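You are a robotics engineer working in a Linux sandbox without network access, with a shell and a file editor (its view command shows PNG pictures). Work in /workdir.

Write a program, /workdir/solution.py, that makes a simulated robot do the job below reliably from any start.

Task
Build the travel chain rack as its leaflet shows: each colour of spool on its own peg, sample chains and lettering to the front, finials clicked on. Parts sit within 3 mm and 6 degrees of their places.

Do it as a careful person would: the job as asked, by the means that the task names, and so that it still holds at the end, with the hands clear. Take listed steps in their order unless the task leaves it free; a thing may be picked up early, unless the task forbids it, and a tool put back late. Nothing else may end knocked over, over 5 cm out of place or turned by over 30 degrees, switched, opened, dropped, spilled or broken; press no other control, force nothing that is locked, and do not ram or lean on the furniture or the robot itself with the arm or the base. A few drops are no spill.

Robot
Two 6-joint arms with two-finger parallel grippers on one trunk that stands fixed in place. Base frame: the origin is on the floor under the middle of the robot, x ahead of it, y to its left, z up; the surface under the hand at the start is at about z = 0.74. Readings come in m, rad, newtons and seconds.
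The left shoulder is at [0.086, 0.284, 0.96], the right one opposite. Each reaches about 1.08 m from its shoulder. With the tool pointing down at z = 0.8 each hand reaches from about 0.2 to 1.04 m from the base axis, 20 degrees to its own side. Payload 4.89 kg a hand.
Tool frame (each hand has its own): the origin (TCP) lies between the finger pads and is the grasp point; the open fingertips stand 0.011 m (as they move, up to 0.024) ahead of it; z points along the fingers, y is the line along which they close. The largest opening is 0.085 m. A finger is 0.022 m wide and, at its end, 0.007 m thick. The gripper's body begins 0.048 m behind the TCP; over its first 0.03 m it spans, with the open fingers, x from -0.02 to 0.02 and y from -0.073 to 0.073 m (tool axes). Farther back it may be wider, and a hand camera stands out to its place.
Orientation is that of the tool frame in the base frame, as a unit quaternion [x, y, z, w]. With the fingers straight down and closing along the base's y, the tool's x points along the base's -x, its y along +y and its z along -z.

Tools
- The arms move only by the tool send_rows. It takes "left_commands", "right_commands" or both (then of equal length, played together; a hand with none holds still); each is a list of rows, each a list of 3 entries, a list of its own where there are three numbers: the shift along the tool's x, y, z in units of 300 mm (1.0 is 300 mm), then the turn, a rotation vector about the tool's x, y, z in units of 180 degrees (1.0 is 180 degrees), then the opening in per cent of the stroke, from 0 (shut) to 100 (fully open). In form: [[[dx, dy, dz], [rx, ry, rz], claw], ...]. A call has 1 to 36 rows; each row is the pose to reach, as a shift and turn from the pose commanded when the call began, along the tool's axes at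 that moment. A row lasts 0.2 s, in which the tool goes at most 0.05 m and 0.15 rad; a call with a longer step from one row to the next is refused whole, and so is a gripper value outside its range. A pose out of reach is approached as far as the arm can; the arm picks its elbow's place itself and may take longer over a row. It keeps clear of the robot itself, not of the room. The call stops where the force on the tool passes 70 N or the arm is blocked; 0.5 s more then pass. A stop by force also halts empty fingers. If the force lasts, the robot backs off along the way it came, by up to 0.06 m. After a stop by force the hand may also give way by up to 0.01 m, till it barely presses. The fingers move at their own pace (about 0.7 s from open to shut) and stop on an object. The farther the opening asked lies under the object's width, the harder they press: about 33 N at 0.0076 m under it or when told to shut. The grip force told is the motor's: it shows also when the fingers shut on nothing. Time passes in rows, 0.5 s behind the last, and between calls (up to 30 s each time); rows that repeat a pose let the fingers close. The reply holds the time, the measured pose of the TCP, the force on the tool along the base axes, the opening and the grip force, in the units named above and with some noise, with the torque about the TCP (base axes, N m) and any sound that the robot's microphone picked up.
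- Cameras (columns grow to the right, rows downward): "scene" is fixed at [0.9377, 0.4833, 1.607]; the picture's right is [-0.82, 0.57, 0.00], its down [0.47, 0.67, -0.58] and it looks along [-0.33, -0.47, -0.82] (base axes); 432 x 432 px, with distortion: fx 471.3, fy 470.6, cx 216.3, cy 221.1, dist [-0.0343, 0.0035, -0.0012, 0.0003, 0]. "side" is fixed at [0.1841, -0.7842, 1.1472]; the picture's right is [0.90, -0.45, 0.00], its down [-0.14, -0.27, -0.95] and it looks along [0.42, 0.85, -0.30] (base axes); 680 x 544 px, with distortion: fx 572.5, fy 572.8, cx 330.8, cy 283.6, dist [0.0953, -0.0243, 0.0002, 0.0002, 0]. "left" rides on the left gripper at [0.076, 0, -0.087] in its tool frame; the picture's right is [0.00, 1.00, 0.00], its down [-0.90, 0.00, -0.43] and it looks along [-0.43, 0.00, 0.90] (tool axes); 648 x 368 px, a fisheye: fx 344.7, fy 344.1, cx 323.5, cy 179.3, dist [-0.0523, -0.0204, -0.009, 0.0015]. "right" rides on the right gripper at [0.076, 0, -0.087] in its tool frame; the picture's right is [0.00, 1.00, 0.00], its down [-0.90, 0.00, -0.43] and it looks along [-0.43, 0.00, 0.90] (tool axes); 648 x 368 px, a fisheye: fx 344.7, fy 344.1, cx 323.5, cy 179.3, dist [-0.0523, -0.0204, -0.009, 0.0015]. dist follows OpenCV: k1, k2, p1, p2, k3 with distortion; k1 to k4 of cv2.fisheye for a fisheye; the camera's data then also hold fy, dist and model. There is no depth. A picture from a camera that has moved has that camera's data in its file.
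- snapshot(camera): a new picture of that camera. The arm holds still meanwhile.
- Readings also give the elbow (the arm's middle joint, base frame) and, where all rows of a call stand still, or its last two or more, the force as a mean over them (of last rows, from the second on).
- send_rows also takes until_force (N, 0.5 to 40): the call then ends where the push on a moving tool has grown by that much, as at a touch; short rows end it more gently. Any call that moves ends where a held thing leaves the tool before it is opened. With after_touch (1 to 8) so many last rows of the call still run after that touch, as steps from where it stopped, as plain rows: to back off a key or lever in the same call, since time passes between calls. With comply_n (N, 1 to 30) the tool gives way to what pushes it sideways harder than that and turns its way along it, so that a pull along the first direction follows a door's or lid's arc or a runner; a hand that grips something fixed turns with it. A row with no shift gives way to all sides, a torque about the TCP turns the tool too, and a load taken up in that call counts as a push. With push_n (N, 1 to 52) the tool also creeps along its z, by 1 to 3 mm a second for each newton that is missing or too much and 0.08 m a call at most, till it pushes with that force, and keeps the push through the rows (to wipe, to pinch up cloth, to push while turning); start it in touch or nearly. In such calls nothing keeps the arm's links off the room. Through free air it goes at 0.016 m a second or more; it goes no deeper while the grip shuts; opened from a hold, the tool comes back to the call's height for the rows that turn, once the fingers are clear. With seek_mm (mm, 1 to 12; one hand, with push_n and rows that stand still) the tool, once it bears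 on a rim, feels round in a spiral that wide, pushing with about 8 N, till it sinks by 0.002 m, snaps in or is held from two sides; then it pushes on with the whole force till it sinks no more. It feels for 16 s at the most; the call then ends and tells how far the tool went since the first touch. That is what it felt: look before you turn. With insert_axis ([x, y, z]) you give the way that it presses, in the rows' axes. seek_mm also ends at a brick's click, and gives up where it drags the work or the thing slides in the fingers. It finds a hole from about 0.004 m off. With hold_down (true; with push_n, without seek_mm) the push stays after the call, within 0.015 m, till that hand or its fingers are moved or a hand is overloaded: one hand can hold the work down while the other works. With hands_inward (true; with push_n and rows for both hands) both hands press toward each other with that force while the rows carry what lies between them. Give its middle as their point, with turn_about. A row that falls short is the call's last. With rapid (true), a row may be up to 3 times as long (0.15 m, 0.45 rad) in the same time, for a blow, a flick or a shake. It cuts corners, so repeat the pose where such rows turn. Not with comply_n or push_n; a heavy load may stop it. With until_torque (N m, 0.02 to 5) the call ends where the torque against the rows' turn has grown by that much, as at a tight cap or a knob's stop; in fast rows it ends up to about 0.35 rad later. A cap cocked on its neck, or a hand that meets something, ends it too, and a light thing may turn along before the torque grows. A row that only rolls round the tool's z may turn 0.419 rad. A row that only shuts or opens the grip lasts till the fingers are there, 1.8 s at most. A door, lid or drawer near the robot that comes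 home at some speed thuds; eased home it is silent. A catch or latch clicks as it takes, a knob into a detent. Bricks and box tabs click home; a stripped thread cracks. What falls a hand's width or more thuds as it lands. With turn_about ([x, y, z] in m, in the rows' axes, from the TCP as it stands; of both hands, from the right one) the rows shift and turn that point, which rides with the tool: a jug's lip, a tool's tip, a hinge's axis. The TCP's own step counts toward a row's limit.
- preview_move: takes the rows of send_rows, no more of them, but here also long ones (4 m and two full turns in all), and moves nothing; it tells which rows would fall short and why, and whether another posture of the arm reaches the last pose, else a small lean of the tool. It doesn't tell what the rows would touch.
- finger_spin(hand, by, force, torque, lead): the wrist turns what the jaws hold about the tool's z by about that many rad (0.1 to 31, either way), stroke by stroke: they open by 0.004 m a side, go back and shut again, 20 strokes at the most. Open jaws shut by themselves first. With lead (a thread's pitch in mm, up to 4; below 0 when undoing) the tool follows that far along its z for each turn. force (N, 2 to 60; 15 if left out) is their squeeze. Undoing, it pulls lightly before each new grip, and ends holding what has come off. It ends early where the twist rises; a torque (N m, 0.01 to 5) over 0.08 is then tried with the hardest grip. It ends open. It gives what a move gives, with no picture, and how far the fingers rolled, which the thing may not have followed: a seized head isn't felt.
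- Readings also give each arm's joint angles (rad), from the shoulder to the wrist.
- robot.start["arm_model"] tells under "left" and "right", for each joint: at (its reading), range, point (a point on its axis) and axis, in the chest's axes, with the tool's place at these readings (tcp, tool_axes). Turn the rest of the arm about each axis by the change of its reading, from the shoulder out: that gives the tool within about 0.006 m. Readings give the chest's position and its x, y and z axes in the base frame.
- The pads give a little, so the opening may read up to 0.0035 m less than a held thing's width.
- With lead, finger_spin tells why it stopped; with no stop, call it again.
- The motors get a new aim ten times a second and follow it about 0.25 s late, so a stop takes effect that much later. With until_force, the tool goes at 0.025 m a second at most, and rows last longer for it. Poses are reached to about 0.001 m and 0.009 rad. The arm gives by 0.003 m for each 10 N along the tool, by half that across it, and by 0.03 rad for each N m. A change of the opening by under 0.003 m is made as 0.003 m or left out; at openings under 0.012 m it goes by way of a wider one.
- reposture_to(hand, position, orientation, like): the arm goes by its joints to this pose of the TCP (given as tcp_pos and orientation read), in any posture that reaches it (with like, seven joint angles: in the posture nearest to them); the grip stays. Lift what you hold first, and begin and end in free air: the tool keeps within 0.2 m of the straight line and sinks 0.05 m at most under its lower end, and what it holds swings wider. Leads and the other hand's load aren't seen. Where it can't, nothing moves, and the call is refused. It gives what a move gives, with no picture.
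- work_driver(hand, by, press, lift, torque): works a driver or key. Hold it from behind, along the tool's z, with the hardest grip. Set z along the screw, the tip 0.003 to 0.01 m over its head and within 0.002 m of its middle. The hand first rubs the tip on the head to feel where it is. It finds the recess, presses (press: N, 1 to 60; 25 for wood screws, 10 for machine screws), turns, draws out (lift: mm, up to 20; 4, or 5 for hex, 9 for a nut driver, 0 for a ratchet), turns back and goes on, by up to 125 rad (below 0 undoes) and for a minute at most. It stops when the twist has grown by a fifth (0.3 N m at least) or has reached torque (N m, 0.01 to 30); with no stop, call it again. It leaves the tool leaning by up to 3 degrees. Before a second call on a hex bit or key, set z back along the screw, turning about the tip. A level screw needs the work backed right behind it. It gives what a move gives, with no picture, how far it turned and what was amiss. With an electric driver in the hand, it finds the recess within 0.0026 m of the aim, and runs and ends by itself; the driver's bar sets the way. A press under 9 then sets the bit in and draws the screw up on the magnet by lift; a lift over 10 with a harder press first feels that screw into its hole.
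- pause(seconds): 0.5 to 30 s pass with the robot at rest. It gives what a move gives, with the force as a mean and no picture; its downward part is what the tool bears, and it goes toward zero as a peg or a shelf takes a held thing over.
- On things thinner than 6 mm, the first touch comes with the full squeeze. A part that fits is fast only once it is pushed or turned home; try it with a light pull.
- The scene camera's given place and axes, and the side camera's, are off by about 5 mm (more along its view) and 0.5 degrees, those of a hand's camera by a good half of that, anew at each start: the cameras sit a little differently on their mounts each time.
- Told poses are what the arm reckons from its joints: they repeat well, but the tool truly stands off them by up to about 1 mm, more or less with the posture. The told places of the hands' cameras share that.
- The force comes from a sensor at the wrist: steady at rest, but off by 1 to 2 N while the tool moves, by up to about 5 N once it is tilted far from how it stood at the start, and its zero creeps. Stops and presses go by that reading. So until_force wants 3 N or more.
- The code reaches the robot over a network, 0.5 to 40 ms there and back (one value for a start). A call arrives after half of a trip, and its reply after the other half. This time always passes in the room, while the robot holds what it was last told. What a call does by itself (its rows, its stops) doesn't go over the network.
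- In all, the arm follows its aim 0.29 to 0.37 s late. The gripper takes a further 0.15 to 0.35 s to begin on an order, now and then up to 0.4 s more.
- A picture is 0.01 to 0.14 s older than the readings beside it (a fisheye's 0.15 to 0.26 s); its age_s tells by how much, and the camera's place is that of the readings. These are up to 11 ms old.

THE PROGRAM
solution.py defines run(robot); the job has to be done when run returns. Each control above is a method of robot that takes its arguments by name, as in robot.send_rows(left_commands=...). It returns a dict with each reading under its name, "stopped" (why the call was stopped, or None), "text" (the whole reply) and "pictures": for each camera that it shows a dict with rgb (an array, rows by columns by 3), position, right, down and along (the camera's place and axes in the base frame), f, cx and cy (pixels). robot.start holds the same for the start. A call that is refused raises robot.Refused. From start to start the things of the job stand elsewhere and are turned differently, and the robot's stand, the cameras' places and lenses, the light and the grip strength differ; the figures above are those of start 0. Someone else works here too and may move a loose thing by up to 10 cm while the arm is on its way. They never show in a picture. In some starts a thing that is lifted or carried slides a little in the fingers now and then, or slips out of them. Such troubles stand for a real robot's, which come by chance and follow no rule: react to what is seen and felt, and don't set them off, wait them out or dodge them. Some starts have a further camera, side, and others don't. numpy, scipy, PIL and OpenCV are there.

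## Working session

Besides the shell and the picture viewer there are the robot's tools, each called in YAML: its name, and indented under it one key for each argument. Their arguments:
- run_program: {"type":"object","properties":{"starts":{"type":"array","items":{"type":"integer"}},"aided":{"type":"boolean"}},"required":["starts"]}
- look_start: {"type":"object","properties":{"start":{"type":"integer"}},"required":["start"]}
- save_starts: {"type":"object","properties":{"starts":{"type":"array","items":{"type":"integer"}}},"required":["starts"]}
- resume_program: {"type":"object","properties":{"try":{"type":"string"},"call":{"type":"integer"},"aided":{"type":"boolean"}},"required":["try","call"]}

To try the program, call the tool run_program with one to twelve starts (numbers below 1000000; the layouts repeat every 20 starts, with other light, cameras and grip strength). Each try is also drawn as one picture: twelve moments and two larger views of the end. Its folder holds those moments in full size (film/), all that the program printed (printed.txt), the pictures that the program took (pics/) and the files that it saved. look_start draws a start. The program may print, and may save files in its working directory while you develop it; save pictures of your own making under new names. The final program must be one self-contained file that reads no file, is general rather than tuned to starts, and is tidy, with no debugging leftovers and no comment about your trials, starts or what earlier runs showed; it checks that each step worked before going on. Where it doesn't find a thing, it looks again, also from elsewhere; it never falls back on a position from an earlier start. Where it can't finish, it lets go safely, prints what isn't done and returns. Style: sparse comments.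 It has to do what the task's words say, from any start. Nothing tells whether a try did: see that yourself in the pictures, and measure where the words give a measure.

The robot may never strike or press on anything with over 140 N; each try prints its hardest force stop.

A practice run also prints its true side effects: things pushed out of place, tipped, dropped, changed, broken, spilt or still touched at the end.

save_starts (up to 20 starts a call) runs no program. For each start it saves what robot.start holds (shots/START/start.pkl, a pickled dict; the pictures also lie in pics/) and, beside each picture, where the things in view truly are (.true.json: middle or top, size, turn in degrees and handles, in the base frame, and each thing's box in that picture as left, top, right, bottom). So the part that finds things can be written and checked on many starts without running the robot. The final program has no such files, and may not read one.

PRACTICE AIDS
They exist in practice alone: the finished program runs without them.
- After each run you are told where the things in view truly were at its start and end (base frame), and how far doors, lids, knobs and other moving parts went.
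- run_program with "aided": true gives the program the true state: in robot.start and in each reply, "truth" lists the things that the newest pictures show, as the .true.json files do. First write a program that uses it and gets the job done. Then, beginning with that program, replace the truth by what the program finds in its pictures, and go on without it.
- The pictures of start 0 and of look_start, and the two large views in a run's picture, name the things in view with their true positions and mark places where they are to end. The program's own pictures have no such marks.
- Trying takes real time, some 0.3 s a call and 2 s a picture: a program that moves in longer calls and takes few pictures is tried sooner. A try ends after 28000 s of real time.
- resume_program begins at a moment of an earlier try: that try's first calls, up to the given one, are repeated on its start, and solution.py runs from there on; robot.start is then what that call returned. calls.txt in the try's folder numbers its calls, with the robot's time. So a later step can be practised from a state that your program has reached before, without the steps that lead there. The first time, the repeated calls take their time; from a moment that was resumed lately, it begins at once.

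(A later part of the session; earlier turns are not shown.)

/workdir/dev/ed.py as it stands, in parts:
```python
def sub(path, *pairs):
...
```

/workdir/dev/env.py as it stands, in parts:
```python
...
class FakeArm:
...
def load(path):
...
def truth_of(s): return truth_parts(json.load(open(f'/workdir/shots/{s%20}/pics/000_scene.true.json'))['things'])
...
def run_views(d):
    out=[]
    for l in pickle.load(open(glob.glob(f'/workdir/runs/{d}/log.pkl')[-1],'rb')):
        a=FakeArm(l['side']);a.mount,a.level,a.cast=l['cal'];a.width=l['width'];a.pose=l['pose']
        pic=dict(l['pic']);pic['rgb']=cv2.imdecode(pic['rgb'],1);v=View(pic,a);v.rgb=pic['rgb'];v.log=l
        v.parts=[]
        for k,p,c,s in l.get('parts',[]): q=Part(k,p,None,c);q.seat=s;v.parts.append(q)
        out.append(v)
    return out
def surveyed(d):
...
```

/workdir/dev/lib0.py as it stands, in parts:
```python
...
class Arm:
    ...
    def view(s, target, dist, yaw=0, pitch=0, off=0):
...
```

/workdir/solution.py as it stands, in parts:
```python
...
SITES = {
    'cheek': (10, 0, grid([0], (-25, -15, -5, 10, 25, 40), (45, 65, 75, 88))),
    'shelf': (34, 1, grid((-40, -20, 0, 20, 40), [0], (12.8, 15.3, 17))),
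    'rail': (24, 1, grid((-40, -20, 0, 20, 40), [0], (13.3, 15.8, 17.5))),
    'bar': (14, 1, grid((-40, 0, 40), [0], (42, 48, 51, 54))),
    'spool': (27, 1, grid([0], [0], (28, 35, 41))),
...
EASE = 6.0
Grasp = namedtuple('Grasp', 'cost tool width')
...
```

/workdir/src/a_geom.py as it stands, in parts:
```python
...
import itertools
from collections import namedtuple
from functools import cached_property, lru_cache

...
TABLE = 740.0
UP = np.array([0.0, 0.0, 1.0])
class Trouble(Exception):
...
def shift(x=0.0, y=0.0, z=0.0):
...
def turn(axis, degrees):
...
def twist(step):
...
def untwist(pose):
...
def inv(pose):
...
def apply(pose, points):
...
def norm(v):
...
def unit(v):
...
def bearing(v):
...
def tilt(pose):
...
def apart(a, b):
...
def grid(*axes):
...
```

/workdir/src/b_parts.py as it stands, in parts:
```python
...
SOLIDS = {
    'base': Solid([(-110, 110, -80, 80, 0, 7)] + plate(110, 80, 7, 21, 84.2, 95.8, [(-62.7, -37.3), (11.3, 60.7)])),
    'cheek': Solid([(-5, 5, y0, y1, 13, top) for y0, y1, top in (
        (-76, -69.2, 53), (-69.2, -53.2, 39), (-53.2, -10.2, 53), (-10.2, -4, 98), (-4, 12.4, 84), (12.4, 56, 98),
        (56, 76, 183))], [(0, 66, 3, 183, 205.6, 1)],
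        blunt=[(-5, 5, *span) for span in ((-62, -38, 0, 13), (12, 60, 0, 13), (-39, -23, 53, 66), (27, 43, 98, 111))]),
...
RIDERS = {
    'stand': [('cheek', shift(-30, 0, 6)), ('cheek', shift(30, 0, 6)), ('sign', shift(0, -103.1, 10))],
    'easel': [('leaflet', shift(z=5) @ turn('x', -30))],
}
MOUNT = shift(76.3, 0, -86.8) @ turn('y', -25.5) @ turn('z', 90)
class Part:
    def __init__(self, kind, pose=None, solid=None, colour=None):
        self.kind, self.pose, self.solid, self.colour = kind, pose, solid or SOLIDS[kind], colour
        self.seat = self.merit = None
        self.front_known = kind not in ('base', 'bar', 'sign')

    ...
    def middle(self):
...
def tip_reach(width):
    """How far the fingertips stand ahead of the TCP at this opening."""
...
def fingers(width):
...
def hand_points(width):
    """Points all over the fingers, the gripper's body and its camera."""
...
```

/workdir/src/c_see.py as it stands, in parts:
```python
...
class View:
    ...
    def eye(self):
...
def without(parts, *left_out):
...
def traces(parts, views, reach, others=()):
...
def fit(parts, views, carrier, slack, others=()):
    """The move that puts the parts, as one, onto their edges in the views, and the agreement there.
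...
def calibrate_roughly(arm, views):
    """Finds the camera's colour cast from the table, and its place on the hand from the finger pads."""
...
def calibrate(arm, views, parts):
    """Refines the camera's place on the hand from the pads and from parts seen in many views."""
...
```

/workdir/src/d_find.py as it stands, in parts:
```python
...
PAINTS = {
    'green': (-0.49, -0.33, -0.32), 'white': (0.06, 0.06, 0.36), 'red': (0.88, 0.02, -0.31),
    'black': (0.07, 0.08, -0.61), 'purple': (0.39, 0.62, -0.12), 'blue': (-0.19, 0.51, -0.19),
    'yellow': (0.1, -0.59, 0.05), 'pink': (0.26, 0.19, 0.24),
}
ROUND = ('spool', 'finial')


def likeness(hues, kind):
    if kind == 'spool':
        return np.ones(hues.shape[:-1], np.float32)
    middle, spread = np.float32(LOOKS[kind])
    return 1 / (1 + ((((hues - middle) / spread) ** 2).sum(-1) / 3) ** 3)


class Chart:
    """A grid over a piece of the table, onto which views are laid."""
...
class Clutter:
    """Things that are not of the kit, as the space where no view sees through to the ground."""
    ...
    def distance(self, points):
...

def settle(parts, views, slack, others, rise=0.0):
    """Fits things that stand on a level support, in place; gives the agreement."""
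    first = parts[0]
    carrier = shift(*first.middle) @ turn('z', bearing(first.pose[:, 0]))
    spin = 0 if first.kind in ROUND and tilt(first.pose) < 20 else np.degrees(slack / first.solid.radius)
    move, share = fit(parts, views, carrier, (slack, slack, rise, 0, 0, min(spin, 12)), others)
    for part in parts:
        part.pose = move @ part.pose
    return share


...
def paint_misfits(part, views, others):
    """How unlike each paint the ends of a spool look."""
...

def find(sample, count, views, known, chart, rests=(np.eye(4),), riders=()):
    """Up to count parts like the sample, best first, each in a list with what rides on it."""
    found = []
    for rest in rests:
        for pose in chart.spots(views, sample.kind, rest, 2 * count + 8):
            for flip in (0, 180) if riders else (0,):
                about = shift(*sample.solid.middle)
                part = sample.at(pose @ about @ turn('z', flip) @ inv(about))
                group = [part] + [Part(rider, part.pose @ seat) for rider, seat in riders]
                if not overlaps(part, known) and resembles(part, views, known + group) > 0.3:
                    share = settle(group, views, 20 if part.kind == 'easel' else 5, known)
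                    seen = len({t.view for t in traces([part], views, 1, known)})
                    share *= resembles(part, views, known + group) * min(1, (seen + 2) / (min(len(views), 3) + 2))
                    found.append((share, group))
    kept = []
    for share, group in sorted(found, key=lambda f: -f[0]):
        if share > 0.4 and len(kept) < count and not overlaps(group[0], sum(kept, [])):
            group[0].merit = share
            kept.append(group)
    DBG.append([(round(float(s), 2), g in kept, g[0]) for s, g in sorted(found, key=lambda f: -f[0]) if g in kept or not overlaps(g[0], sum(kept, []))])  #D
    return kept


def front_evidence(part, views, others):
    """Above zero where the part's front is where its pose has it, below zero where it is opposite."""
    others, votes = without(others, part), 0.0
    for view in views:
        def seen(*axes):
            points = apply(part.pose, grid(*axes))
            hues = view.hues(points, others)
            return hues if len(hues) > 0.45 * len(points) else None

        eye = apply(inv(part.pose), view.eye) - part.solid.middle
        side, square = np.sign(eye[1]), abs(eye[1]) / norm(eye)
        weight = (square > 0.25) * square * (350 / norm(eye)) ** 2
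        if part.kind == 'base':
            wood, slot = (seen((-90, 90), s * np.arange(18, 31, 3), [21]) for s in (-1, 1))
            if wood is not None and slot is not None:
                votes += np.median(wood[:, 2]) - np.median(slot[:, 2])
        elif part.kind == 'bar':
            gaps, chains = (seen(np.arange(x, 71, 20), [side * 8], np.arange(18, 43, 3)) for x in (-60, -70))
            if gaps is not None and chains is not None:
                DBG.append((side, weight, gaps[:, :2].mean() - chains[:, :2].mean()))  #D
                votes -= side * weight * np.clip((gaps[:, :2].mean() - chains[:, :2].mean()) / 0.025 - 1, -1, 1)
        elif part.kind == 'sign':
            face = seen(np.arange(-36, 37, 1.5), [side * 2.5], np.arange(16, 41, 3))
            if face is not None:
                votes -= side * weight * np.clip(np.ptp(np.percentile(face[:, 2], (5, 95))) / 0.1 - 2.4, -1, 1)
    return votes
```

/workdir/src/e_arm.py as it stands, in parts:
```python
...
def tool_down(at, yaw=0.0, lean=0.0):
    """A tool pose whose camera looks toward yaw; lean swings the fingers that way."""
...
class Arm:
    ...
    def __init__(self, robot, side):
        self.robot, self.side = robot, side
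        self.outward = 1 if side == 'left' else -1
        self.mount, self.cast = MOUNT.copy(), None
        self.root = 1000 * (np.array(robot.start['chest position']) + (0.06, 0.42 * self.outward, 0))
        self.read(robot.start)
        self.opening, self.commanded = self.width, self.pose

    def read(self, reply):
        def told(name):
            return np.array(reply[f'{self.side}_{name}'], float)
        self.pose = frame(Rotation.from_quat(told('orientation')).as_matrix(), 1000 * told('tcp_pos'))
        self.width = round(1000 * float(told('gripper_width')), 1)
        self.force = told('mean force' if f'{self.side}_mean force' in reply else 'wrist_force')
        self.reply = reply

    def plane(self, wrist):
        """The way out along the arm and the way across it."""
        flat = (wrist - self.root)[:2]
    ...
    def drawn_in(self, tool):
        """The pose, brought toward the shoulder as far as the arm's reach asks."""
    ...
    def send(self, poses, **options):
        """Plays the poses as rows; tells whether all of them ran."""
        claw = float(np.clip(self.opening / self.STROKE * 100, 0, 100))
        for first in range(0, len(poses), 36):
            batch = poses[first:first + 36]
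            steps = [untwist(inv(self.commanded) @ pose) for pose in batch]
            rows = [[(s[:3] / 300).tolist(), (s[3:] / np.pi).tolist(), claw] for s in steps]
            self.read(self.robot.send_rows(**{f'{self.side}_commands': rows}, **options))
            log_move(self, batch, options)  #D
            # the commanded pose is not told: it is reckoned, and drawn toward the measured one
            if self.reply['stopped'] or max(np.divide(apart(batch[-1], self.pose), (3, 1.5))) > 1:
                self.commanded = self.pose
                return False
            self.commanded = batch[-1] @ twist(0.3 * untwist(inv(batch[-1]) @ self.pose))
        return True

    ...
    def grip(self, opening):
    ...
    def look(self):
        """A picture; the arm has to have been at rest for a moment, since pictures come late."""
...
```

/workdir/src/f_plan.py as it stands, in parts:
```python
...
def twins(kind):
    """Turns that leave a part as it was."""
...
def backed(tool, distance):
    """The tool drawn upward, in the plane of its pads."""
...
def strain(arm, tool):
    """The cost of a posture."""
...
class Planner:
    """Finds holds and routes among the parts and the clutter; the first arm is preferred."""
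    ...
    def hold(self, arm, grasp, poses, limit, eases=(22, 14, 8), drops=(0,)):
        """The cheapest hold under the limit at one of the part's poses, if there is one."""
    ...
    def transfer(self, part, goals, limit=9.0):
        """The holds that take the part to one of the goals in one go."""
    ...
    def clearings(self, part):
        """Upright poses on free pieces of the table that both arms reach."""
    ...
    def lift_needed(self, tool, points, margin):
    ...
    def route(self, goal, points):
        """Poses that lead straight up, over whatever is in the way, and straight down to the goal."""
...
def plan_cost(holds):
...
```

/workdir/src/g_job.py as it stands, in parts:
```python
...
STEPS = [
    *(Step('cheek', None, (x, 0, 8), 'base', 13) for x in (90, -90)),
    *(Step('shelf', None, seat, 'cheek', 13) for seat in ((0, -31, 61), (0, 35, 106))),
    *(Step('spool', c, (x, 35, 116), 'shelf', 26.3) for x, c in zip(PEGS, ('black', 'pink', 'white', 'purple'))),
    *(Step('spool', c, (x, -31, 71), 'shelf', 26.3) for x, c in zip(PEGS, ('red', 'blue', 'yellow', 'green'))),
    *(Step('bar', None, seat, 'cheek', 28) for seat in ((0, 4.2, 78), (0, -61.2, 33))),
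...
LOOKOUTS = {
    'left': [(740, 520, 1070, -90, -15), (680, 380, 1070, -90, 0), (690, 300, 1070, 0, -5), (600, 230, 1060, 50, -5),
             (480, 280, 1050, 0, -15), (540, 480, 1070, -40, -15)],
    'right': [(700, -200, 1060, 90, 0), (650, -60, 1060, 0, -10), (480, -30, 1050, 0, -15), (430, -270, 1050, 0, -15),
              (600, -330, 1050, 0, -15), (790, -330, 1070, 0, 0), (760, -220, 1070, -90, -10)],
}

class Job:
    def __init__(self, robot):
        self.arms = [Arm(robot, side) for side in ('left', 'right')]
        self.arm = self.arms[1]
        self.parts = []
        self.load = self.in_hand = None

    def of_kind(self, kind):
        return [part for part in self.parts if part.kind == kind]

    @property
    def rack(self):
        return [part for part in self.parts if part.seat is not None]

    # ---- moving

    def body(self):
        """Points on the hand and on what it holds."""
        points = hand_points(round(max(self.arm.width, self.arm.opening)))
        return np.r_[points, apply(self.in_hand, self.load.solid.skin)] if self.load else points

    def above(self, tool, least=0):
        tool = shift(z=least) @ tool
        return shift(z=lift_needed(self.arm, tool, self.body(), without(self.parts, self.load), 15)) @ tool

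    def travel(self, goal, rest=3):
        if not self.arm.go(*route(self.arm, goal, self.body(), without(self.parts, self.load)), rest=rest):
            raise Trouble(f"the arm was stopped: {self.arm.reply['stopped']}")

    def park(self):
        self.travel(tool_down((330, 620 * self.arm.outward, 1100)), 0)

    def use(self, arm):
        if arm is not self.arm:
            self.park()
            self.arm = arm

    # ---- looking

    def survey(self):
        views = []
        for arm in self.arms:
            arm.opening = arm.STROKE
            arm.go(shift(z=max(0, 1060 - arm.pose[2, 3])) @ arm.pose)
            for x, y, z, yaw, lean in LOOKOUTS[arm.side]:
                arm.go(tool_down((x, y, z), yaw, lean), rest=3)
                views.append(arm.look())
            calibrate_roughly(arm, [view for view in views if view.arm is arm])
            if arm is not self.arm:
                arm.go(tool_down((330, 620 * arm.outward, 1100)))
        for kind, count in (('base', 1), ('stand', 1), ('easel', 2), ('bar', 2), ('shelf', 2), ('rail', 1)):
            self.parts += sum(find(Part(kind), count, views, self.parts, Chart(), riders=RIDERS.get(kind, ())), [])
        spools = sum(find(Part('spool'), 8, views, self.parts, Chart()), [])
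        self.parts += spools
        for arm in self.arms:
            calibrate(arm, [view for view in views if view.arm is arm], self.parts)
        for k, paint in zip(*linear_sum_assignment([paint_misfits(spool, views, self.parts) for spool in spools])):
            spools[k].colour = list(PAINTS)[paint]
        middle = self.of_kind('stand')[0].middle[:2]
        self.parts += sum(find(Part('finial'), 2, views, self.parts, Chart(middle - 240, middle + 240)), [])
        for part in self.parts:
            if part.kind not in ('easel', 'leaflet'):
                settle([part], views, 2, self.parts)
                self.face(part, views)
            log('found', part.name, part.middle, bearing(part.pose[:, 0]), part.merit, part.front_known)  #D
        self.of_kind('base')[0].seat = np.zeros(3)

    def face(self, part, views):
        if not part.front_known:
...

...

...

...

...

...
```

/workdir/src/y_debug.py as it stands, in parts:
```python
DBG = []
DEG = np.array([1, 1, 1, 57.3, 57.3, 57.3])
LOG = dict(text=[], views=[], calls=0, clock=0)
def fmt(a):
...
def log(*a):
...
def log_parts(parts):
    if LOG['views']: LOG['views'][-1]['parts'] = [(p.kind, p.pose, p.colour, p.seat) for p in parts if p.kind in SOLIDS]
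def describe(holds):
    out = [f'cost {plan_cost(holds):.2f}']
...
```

```bash
cd /workdir && export OMP_NUM_THREADS=1 && cat > dev/e.py <<'E'
from ed import sub
sub('g_job.py',("class Job:",None),'''class Job:
    def __init__(self, robot):
        self.arms = [Arm(robot, side) for side in ('left', 'right')]
        self.parts, self.clutter = [], None
        self.load = self.in_hand = self.held_width = None

    @property
    def arm(self):
        return self.arms[0]

    @property
    def known(self):
        return [part for part in self.parts if not part.lost]

    @property
    def rack(self):
        return [part for part in self.parts if part.seat is not None]

    def of_kind(self, kind):
        return [part for part in self.parts if part.kind == kind]

    def steps_left(self):
        return [step for step in STEPS if not any(part.seat == step.seat for part in self.parts)]

    def planner(self, *left_out):
        return Planner(self.arms, without(self.known, self.load, *left_out), self.clutter)

    # ---- moving

    def body(self):
        """Points on the hand and on what it holds."""
        points = hand_points(round(max(self.arm.width, self.arm.opening)))
        return np.r_[points, apply(self.in_hand, self.load.solid.skin)] if self.load else points

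    def above(self, tool, least):
        tool = backed(tool, least)
        return shift(z=self.planner().lift_needed(tool, self.body(), 15)) @ tool

    def go(self, *stops, **options):
        """Moves the arm and tells whether it arrived; raises if the load slips out."""
        start = self.arm.pose
        arrived = self.arm.go(*stops, **options)
        if self.load and self.arm.width < min(self.held_width - 3, 0.75 * self.held_width):
            part, self.load = self.load, None
            back = (start - self.arm.pose)[:3, 3]
            part.pose, part.lost = shift(*unit(back) * min(70, norm(back))) @ self.arm.pose @ self.in_hand, True
            raise Trouble(f'the {part.name} slipped out')
        return arrived

    def travel(self, goal):
        for _ in range(2):
            if self.go(*self.planner().route(goal, self.body()), rest=3):
                return
        raise Trouble(f"the arm was stopped: {self.arm.reply['stopped']}")

    def fly(self, goal, rest=0):
        """Takes the empty hand to a high pose, over everything on the table."""
        self.arm.go(self.arm.drawn_in(shift(z=max(0, 1060 - self.arm.pose[2, 3])) @ self.arm.pose), goal, rest=rest)

    def park(self):
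        self.fly(tool_down((330, 620 * self.arm.outward, 1100)))

    def use(self, arm):
        if arm is not self.arm:
            self.park()
            self.arms.reverse()

    # ---- looking

    def tour(self, turned):
        views = []
        for arm in list(self.arms):
            self.use(arm)
            self.fly(arm.drawn_in(shift(z=max(0, 1060 - arm.pose[2, 3])) @ arm.pose))
            arm.opening = arm.STROKE
            for x, y, z, yaw, lean in LOOKOUTS[arm.side]:
                self.fly(arm.drawn_in(tool_down((x, y, z), yaw + turned, lean)), rest=3)
                views.append(arm.look())
        return views

    def survey(self):
        views = []
        for turned in (0, 35, -35):
            views += self.tour(turned)
            self.parts = take_stock(self.arms, views)
            log_stock(self.parts)  #D
            if all(sum(part.merit > sure for part in self.of_kind(kind)) == count for kind, count, sure in STOCK):
                break
        for kind, count, _ in STOCK:
            if len(self.of_kind(kind)) < count:
                raise Trouble(f'a {kind} is not to be seen')
        self.clutter = Clutter(views, self.parts)
        self.of_kind('base')[0].seat = (0, 0, 0)

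    def look_around(self, spot):
        self.use(min(self.arms, key=lambda arm: max(norm((spot - arm.root)[:2]), 800)))
        arm, views = self.arm, []
        for yaw, lean in ((-80, 15), (0, -15), (0, 20), (80, 15)):
            tool = tool_down(spot, bearing(spot - arm.root) + yaw, lean) @ shift(-25, 0, -220)
            self.travel(self.above(arm.drawn_in(tool), 0))
            views.append(arm.look())
        return views

    def confirm(self, parts, views, slack):
        """Fits the parts as one, and tells whether they are still about where they were."""
        poses = [part.pose for part in parts]
        share = settle(parts, views, slack, self.known)
        log('confirm', parts[0].name, len(parts), share, untwist(inv(poses[0]) @ parts[0].pose) * DEG)  #D
        log_parts(self.known)  #D
        if share < 0.5:
            for part, pose in zip(parts, poses):
                part.pose = pose
        return share >= 0.5

    def refind(self, part, views, chart):
        group = [part] + [other for other in self.parts if other.carrier is part]
        riders = [(rider.kind, inv(part.pose) @ rider.pose) for rider in group[1:]]
        found = find(part, 1, views, without(self.known, *group), chart, rests(part.kind), riders)
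        log('refind', part.name, [(s, fmt(p.middle), round(tilt(p.pose))) for s, _, p in DBG[-1][:3]])  #D
        if found and found[0][0].merit > 0.5:
            for member, new in zip(group, found[0]):
                member.pose, member.lost = new.pose, False
            part.front_known = bool(riders) or found[0][0].front_known
            face(part, views, self.known)
            if part.kind != 'base':
                part.seat = part.carrier = None

    def relocate(self, part):
        """Looks for a part that is not where it was, and for others that may have gone with it."""
        spot = part.middle if part.seat else np.r_[part.middle[:2], TABLE + 20]
        views = self.look_around(spot)
        for other in self.parts:
            near = norm(other.middle - spot) < 220 and other.kind not in ('easel', 'leaflet')
            shown = near and sum(t.count > 25 for t in traces([other], views, 1, without(self.known, other))) > 1
            if other is part or shown:
                other.lost = not self.confirm([other], views, 3)
        for other in self.parts:
            if other.lost:
                self.refind(other, views, Chart(spot[:2] - 300, spot[:2] + 300))
        if any(other.lost for other in self.parts):
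            views = self.tour(0)
            for other in self.parts:
                other.lost = other.lost and not self.confirm([other], views, 3)
                if other.lost:
                    self.refind(other, views, Chart())
        if part.lost:
            raise Trouble(f'the {part.name} is not to be seen')

    def check_load(self, views):
        """Finds how the part sits in the fingers."""
        part, tool = self.load, views[0].tool
        part.pose = tool @ self.in_hand
        pads = tool @ shift(z=tip_reach(views[0].width) - 8)
        move, share = fit([part], views, pads, (2, 0.3, 0.3, 0.3, 0, 0.5))
        slid, better = fit([part], views, pads, (8, 0.3, 8, 0.3, 6, 0.5))
        log('in hand', share, untwist(inv(pads) @ move @ pads) * DEG, better, untwist(inv(pads) @ slid @ pads) * DEG, views[0].width)  #D
        part.pose = (slid if better > share + 0.08 else move) @ part.pose
        self.in_hand = inv(tool) @ part.pose

    # ---- taking and placing

    def close_on(self, part, hold):
        """Brings the fingers round the part, which has just been seen, and shuts them."""
        arm, tool, start = hold.arm, part.pose @ hold.grasp.tool, hold.arm.pose
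        if arm.opening != hold.opening:
            arm.grip(hold.opening)
        way = unit((start - tool)[:3, 3])
        way = unit(way - (way @ tool[:3, 1]) * tool[:3, 1]) * (norm((start - tool)[:3, 3]) - 5)
        if not arm.go(shift(*way) @ tool, tool, until_force=6) and apart(arm.pose, tool)[0] > 2.5:
            arm.go(start)
            raise Trouble(f'the fingers met something above the {part.name}')
        arm.grip(0)
        if abs(arm.width - hold.grasp.width) > 3.5:
            arm.grip(hold.opening)
            arm.go(start)
            raise Trouble(f'the fingers missed the {part.name}')
        off = untwist(inv(arm.pose) @ tool) * (1, 0, 1, 0, 1, 0)
        self.load, self.in_hand, self.held_width = part, twist(off) @ inv(hold.grasp.tool), arm.width
        part.seat = part.carrier = None

    def take(self, part, hold):
        self.use(hold.arm)
        part.pose = hold.pose
        self.arm.opening = max(hold.opening, 45)
        self.travel(self.above(part.pose @ hold.grasp.tool, 45))
        if not self.confirm([part], [self.arm.look()], 5):
            part.lost = True
            raise Trouble(f'the {part.name} has been moved')
        part.lost = True
        self.close_on(part, hold)
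        part.lost = False
        self.go(shift(z=22) @ self.arm.pose, step=12)

    def hand_over(self, hold):
        giver, part, width = self.arm, self.load, self.held_width
        self.travel(hold.pose @ inv(self.in_hand))
        hold.arm.opening = max(hold.opening, 45)
        hold.arm.go(hold.pose @ hold.grasp.tool @ shift(z=-70), rest=3)
        try:
            self.check_load([giver.look(), hold.arm.look()])
            log_parts(self.known)  #D
            self.close_on(part, hold)
        except Trouble:
            hold.arm.go(tool_down((330, 620 * hold.arm.outward, 1100)))
            raise
        giver.grip(width + 14)
        giver.go(giver.pose @ shift(z=-80), step=20)
        self.use(hold.arm)

    def let_go(self):
        self.load.pose = self.arm.pose @ self.in_hand
        self.arm.grip(self.held_width + EASE)
        self.load = None
        self.go(shift(z=30) @ self.arm.pose, step=15)

    def set_down(self, pose):
        self.travel(self.above(pose @ inv(self.in_hand), 25))
        self.check_load([self.arm.look()])
        tool = pose @ inv(self.in_hand)
        self.go(shift(z=10) @ tool, until_force=5)
        self.go(shift(z=-4) @ tool, step=2, until_force=4)
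        self.let_go()

    def supports(self, step):
        parts = [part for part in self.rack if part.kind == step.support]
        ranges = [norm(np.subtract(part.seat, step.seat)) for part in parts]
        return [part for part, far in zip(parts, ranges) if far < min(ranges) + 1]

    def seat_of(self, step):
        supports = sorted(self.supports(step), key=lambda part: part.seat)
        offsets = [np.subtract(step.seat, part.seat) for part in supports]
        if len(supports) == 1:
            return supports[0].pose @ shift(*offsets[0])
        left, right = (apply(part.pose, offset * (0, 1, 1)) for part, offset in zip(supports, offsets))
        return shift(*(left + right) / 2) @ turn('z', bearing(right - left))

    def aim(self, step, twin):
        """Looks at the load and the rack; gives the tool's pose with the load on its seat."""
        views = [self.arm.look()]
        self.check_load(views)
        if not self.confirm(self.rack, views, 5):
            self.rack[0].lost = True
            raise Trouble('the rack has been moved')
        for support in self.supports(step):
            self.confirm([support], views, 1)
        return self.seat_of(step) @ twin @ inv(self.in_hand)

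    def feel_in(self, step, tool, drop):
        """Lowers the load onto its seat; where it lands on a rim, tries again a little aside."""
        across = turn('z', bearing(tool[:, 1]) - 90)
        nudges, centre, stops = grid(np.arange(-5, 6), np.arange(-2, 3), [0]) * 1.2, np.zeros(3), []
        for _ in range(20):
            k = norm((nudges - centre) * (1, 2.2, 0)).argmin()
            nudge, nudges = nudges[k], np.delete(nudges, k, 0)
            aimed = shift(*apply(across, nudge)) @ tool
            clear = max([step.entry, *stops]) + 4
            self.go(shift(z=clear) @ aimed, shift(z=drop or -2.5) @ aimed, step=1.5, until_force=6)
            short = (self.arm.pose - tool)[2, 3]
            log('inserted', nudge, short, inv(across)[:3, :3] @ (self.arm.pose - aimed)[:3, 3], inv(across)[:3, :3] @ self.arm.force)  #D
            if short < drop + 3.5:
                return
            if short < min([step.entry, *stops]) - 0.7:
                centre = nudge
            stops.append(short)
            self.go(shift(z=max(clear - short, 4) + 1) @ self.arm.pose, step=10)
        raise Trouble(f'the {self.load.name} does not go onto its seat')

    def click_on(self):
        for push in (12, 20, 28, 38):
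            self.go(shift(z=-0.6 * push) @ self.arm.pose, step=0.8, until_force=push)
            log('pressed', push, self.arm.pose[2, 3], self.arm.force, self.arm.sounds)  #D
            self.go(shift(z=0.3 * self.arm.force[2]) @ self.arm.pose, step=3, rest=2)
            if any(word in sound for sound in self.arm.sounds for word in ('snap', 'click')):
                return
        self.go(shift(z=15) @ self.arm.pose, step=1.5, until_force=4)
        raise Trouble('the finial does not click')

    def insert(self, step, hold):
        part, twin = self.load, inv(self.seat_of(step)) @ hold.pose
        self.travel(self.above(hold.pose @ inv(self.in_hand), step.entry + 25))
        self.arm.sounds.clear()
        tool = self.aim(step, twin)
        self.go(shift(z=(self.arm.pose - tool)[2, 3] - 5) @ tool, shift(z=step.entry + 5) @ tool, rest=3, until_force=5)
        tool = self.aim(step, twin)
        self.feel_in(step, tool, hold.drop)
        if step.kind == 'finial':
            self.click_on()
        self.let_go()
        part.pose, part.seat, part.carrier = self.seat_of(step), step.seat, self.rack[0]
        self.travel(self.above(tool, 70))
        if not self.confirm([part], [self.arm.look()], 1.5):
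            part.lost = True
            raise Trouble(f'the {part.name} is not on its seat')

    # ---- choosing

    def ways(self, steps):
        """Lists of (holds, part, step) that bring one of the steps nearer, the straightest first."""
        def goals(step):
            return [self.seat_of(step) @ twin for twin in twins(step.kind)]

        def to_seats(method, parts):
            return [(method(self.planner(part), part, goals(step)), part, step) for part in parts for step in steps]

        def to_table(method, parts):
            return [(method(self.planner(part), part, self.planner().clearings(part)), part, None)
                    for part in parts if part.kind not in ('cheek', 'sign')]

        alike = [part for part in self.of_kind(steps[0].kind) if part.colour == steps[0].colour]
        loose = [part for part in alike if part.seat is None]
        yield to_seats(Planner.transfer, loose)
        for part in loose:
            for other in without(self.parts, part, *self.rack):
                if other.kind in SITES and other.distance(apply(part.pose, part.solid.core)).min() < 60:
                    if self.planner(part, other).transfer(part, goals(steps[0])):
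                        yield to_table(Planner.transfer, [other])
        yield to_table(Planner.transfer, loose)
        if steps[0].kind == 'cheek' and all(tilt(part.pose) < 10 for part in loose):
            yield to_seats(Planner.transfer, without(alike, *loose))
        yield to_seats(Planner.handover, loose)
        yield to_table(Planner.handover, loose)

    def choose(self, steps):
        for ways in self.ways(steps):
            ways = [way for way in ways if way[0]]
            if ways:
                return min(ways, key=lambda way: plan_cost(way[0]))
        raise Trouble(f'there is no way to take and place the {steps[0].kind}')

    def advance(self):
        """Moves one part: onto its seat or, where that takes more than one go, to a better place."""
        for part in self.parts:
            if part.lost:
                self.relocate(part)
            if not part.front_known:
                face(part, self.look_around(part.middle), self.known)
                part.front_known = True
        steps = self.steps_left()
        steps = [step for step in steps if step.kind == steps[0].kind in ('cheek', 'finial')] or steps[:1]
        holds, part, step = self.choose(steps)
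        log('== plan', part.name, 'to', step and step.seat, describe(holds))  #D
        self.take(part, holds[0])
        if len(holds) > 2:
            self.hand_over(holds[1])
        if step:
            self.insert(step, holds[-1])
        else:
            self.set_down(holds[-1].pose)

    def unload(self):
        """Stands what the hand still holds on a free piece of the table."""
        part, grasp = self.load, Grasp(0, inv(self.in_hand), self.held_width)
        poses = [pose @ rest for pose in self.planner().clearings(part) for rest in rests(part.kind)]
        self.set_down(min(poses, key=lambda pose: strain(self.arm, pose @ grasp.tool) + tilt(pose) / 90))

    def build(self):
        self.survey()
        tries = Counter()
        while self.steps_left():
            step = self.steps_left()[0]
            tries[step] += 1
            if tries[step] > 8:
                raise Trouble(f'the {step.kind} takes too many tries')
            try:
                if self.load:
                    self.unload()
                self.advance()
            except Trouble as trouble:
                print(f'{trouble}; trying again')
                log('TROUBLE', trouble)  #D

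    def withdraw(self):
        if self.load:
            with suppress(Trouble):
                self.unload()
        self.park()


def run(robot):
    job = Job(robot)
    try:
        job.build()
        job.look_around(job.rack[0].middle + 110 * UP)  #D
        log_parts(job.known)  #D
    except (Trouble, robot.Refused) as trouble:
        print(f'stopping: {trouble}')
    job.withdraw()
    for step in job.steps_left():
        print('not done:', *filter(None, (step.colour, step.kind)))
''')
sub('a_geom.py',"from collections import namedtuple\n","from collections import Counter, namedtuple\nfrom contextlib import suppress\n")
sub('b_parts.py',"        self.seat = self.merit = None\n","        self.seat = self.carrier = self.merit = None\n        self.lost = False\n")
sub('e_arm.py',"self.mount, self.cast = MOUNT.copy(), None","self.mount, self.cast, self.sounds = MOUNT, None, []",
"        self.reply = reply\n","        self.reply = reply\n        if reply.get('heard'):\n            self.sounds.append(str(reply['heard']))\n",
"(3, 1.5))) > 1","(8, 3))) > 1")
sub('d_find.py',"def settle(parts, views, slack, others, rise=0.0):","def settle(parts, views, slack, others):",
"(slack, slack, rise, 0","(slack, slack, 0, 0",
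"bearing(first.pose[:, 0]))","bearing(first.pose[:, 0 if abs(first.pose[2, 0]) < 0.7 else 1]))",
"def find(sample, count, views, known, chart, rests=(np.eye(4),), riders=()):",
'''def rests(kind):
    """The poses in which a part can lie on the table, upright first."""
    solid = SOLIDS[kind]
    turns = [turn(axis, angle) for axis, angle in FALLS.get(kind, ())]
    return [np.eye(4)] + [shift(*-apply(t, solid.middle)[:2], -apply(t, solid.skin)[:, 2].min()) @ t for t in turns]


def find(sample, count, views, known, chart, lying=(np.eye(4),), riders=()):''',
"    for rest in rests:","    for rest in lying:",
"ROUND = ('spool', 'finial')\n","""ROUND = ('spool', 'finial')
# kind, count and the merit from which a find is sure
STOCK = (('base', 1, 0.5), ('stand', 1, 0.5), ('easel', 1, 0.4), ('bar', 2, 0.5), ('shelf', 2, 0.5), ('rail', 1, 0.5),
         ('spool', 8, 0.55), ('finial', 2, 0.7))
FALLS = {
    'spool': [('y', 90)], 'finial': [('y', 90)], 'cheek': [('y', 90), ('y', -90)], 'bar': [('x', 90), ('x', 180)],
    'shelf': [('x', 90), ('x', 120)], 'rail': [('x', 90), ('x', 180)], 'sign': [('x', 90)],
}
""",
"    return votes\n",'''    return votes


def face(part, views, others):
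    """Turns a part's pose round if its front is seen on the other side."""
    if not part.front_known:
        evidence = front_evidence(part, views, others)
        log('front', part.name, evidence)  #D
        part.front_known = abs(evidence) > 0.2
        if evidence < 0:
            part.pose = part.pose @ turn('z', 180)


def take_stock(arms, views):
    """Calibrates the cameras and finds the whole kit."""
    own = [(arm, [view for view in views if view.arm is arm]) for arm in arms]
    for arm, seen in own:
        calibrate_roughly(arm, seen)
    parts = []
    for kind, count, _ in STOCK:
        chart = Chart()
        if kind == 'easel' and parts:
            chart = Chart(parts[0].middle[:2] - 420, parts[0].middle[:2] + 420)
        if kind == 'finial':
            for arm, seen in own:
                calibrate(arm, seen, parts)
        for first, *riders in find(Part(kind), count, views, parts, chart, riders=RIDERS.get(kind, ())):
            parts += [first, *riders]
            for rider in riders:
                rider.carrier = first
    spools = [part for part in parts if part.kind == 'spool']
    misfits = np.reshape([paint_misfits(spool, views, parts) for spool in spools], (-1, len(PAINTS)))
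    for k, paint in zip(*linear_sum_assignment(misfits)):
        spools[k].colour = list(PAINTS)[paint]
    for part in parts:
        if part.kind not in ('easel', 'leaflet'):
            settle([part], views, 2, parts)
            face(part, views, parts)
    return parts
''')
sub('y_debug.py',"def describe","""def log_stock(parts):
    log('stock', ' '.join(f'{p.kind[:3]} {p.merit:.2f}' for p in parts if p.merit)); log_parts(parts)
def describe""")
E
python dev/e.py; sed -i 's/q.seat=s;/q.seat=None if s is None else tuple(s);/' dev/env.py; cat > dev/plan1.py <<'E'
from env import *
# dry planning of the whole job from recorded surveys
class Rob: pass
def world(d):
    V,P=surveyed(d);r=Rob();r.start=pickle.load(open(f'shots/{int(d[9:])%20}/start.pkl','rb'));job=Job(r)
    job.parts=[p for p in P if p.kind not in('easel','leaflet') or p.middle[0]<1060];job.clutter=Clutter(V,job.parts);return job
if __name__=='__main__':
  for d in sys.argv[1:]:
    job=world(d);t0=time.time()
    for _ in range(25):
        steps=job.steps_left()
        if not steps: break
        steps = [step for step in steps if step.kind == steps[0].kind in ('cheek', 'finial')] or steps[:1]
        t,p,step=job.choose(steps)
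        if t[-1].arm is not job.arm: job.arms.reverse()
        if len(sys.argv)==2 or not step or p.seat or len(t)>2 or plan_cost(t)>(3.2 if p.kind in('bar','finial') else 2): print(d[9:],p.name,p.seat,step and step.seat,describe(t),flush=True)
        p.pose,p.seat=t[-1].pose,step and step.seat
        if step:p.pose=job.seat_of(step)
    print(d[9:],'time',round(time.time()-t0))
E
cat > dev/det9.py <<'E'
from env import *
for d in sys.argv[1:]:
    V=run_views(d)[:13];A={s:FakeArm(s) for s in('left','right')};old=[v.parts for v in V if v.parts][0]
    for v in V: v.arm=A[v.arm.side]
    t0=time.time();P=take_stock(A.values(),V);T=truth_of(int(d[9:]))
    bad=[t.name for t in T if not any(p.name==t.name and norm(p.middle-t.middle)<3 and (t.kind not in('bar','base') or p.pose[:3,0]@t.pose[:3,0]>.99) for p in P)]
    print(d,round(time.time()-t0),bad,[(p.kind[0],round(min(norm(p.middle-q.middle) for q in old))) for p in P if p.kind in('finial','easel')],[float(s) for s,_,p in DBG[-1][:4]],[l.split()[-1] for l in LOG['text'][-4:]],flush=True)
E
python dev/plan1.py 011_start{40,42,54,55,56} > /tmp/o1 2>&1 & python dev/det9.py 011_start{40,44,49,54,56,59} >/tmp/o2 2>&1; wait; cat /tmp/o1 /tmp/o2
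```

```text
40 bar None None cost 0.85 left [-40.0 0.00 42.0] (c0.2 lean 0 open 36 drop 0 roll 53 str 770) (c0.0 lean 0 open 20 drop 0 roll -50 str 599)
40 time 34
42 cheek (-90, 0, 8) (90, 0, 8) cost 1.46 right [0.00 10.0 65.0] (c0.2 lean 10 open 32 drop 0 roll -153 str 666) (c0.7 lean 10 open 16 drop 0 roll -142 str 788)
42 time 54
54 cheek None (90, 0, 8) cost 3.37 right [0.00 -35.0 65.0] (c0.1 lean 45 open 32 drop 0 roll 25 str 764) (c0.1 lean 45 open 16 drop 0 roll -82 str 762)
54 time 46
55 bar None None cost 1.44 right [-40.0 0.00 42.0] (c0.4 lean 10 open 36 drop 0 roll -24 str 790) (c0.0 lean 10 open 20 drop 0 roll -17 str 427)
Traceback (most recent call last):
  File "/workdir/dev/plan1.py", line 14, in <module>
    t,p,step=job.choose(steps)
             ~~~~~~~~~~^^^^^^^
  File "/workdir/src/g_job.py", line 351, in choose
    raise Trouble(f'there is no way to take and place the {steps[0].kind}')
env.Trouble: there is no way to take and place the finial
Traceback (most recent call last):
  File "/workdir/dev/det9.py", line 7, in <module>
    print(d,round(time.time()-t0),bad,[(p.kind[0],round(min(norm(p.middle-q.middle) for q in old))) for p in P if p.kind in('finial','easel')],[float(s) for s,_,p in DBG[-1][:4]],[l.split()[-1] for l in LOG['text'][-4:]],flush=True)
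                                                                                                                                                             ^^^^^
TypeError: cannot unpack non-iterable numpy.float64 object
```

```bash
cd /workdir && ls . src dev runs 2>/dev/null | head -100 && wc -l src/*.py && cat build.sh
```

```text
.:
build.sh
dev
pics
runs
shots
solution.py
src
start0
v

dev:
all.py
ba0.py
cal1.py
cal10.py
cal2.py
cal3.py
cal4.py
cal9.py
ch.py
ch2.py
col.py
det1.py
det2.py
det3.py
det4.py
det5.py
det9.py
e.py
ed.py
env.py
leaf.py
lib0.py
mont.py
pad.py
plan1.py
plan2.py
rect.py
show.py
t.py

runs:
002_start10
003_start0
004_start0
005_start0
006_start13
006_start15
006_start16
006_start2
006_start4
006_start9
007_start10
007_start12
007_start17
007_start18
007_start3
008_start1
008_start15
008_start16
008_start18
008_start5
008_start9
009_start1
009_start18
009_start5
010_start20
010_start21
010_start23
010_start25
010_start27
010_start30
010_start32
010_start38
011_start40
011_start42
011_start44
011_start46
011_start48
011_start49
011_start51
011_start54
011_start55
011_start56
011_start58
011_start59

src:
a_geom.py
b_parts.py
c_see.py
d_find.py
e_arm.py
f_plan.py
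g_job.py
y_debug.py
  221 src/a_geom.py
  110 src/b_parts.py
  240 src/c_see.py
  259 src/d_find.py
  116 src/e_arm.py
  222 src/f_plan.py
  412 src/g_job.py
   42 src/y_debug.py
 1622 total
#!/bin/sh
cd /workdir
if [ "$1" = final ]; then cat src/[a-x]*.py | grep -v '#D$' > solution.py; else cat src/[a-y]*.py > solution.py; [ -n "$1" ] && echo "$1" >> solution.py; fi
python -c "import ast;ast.parse(open('solution.py').read())"; wc -l solution.py
```

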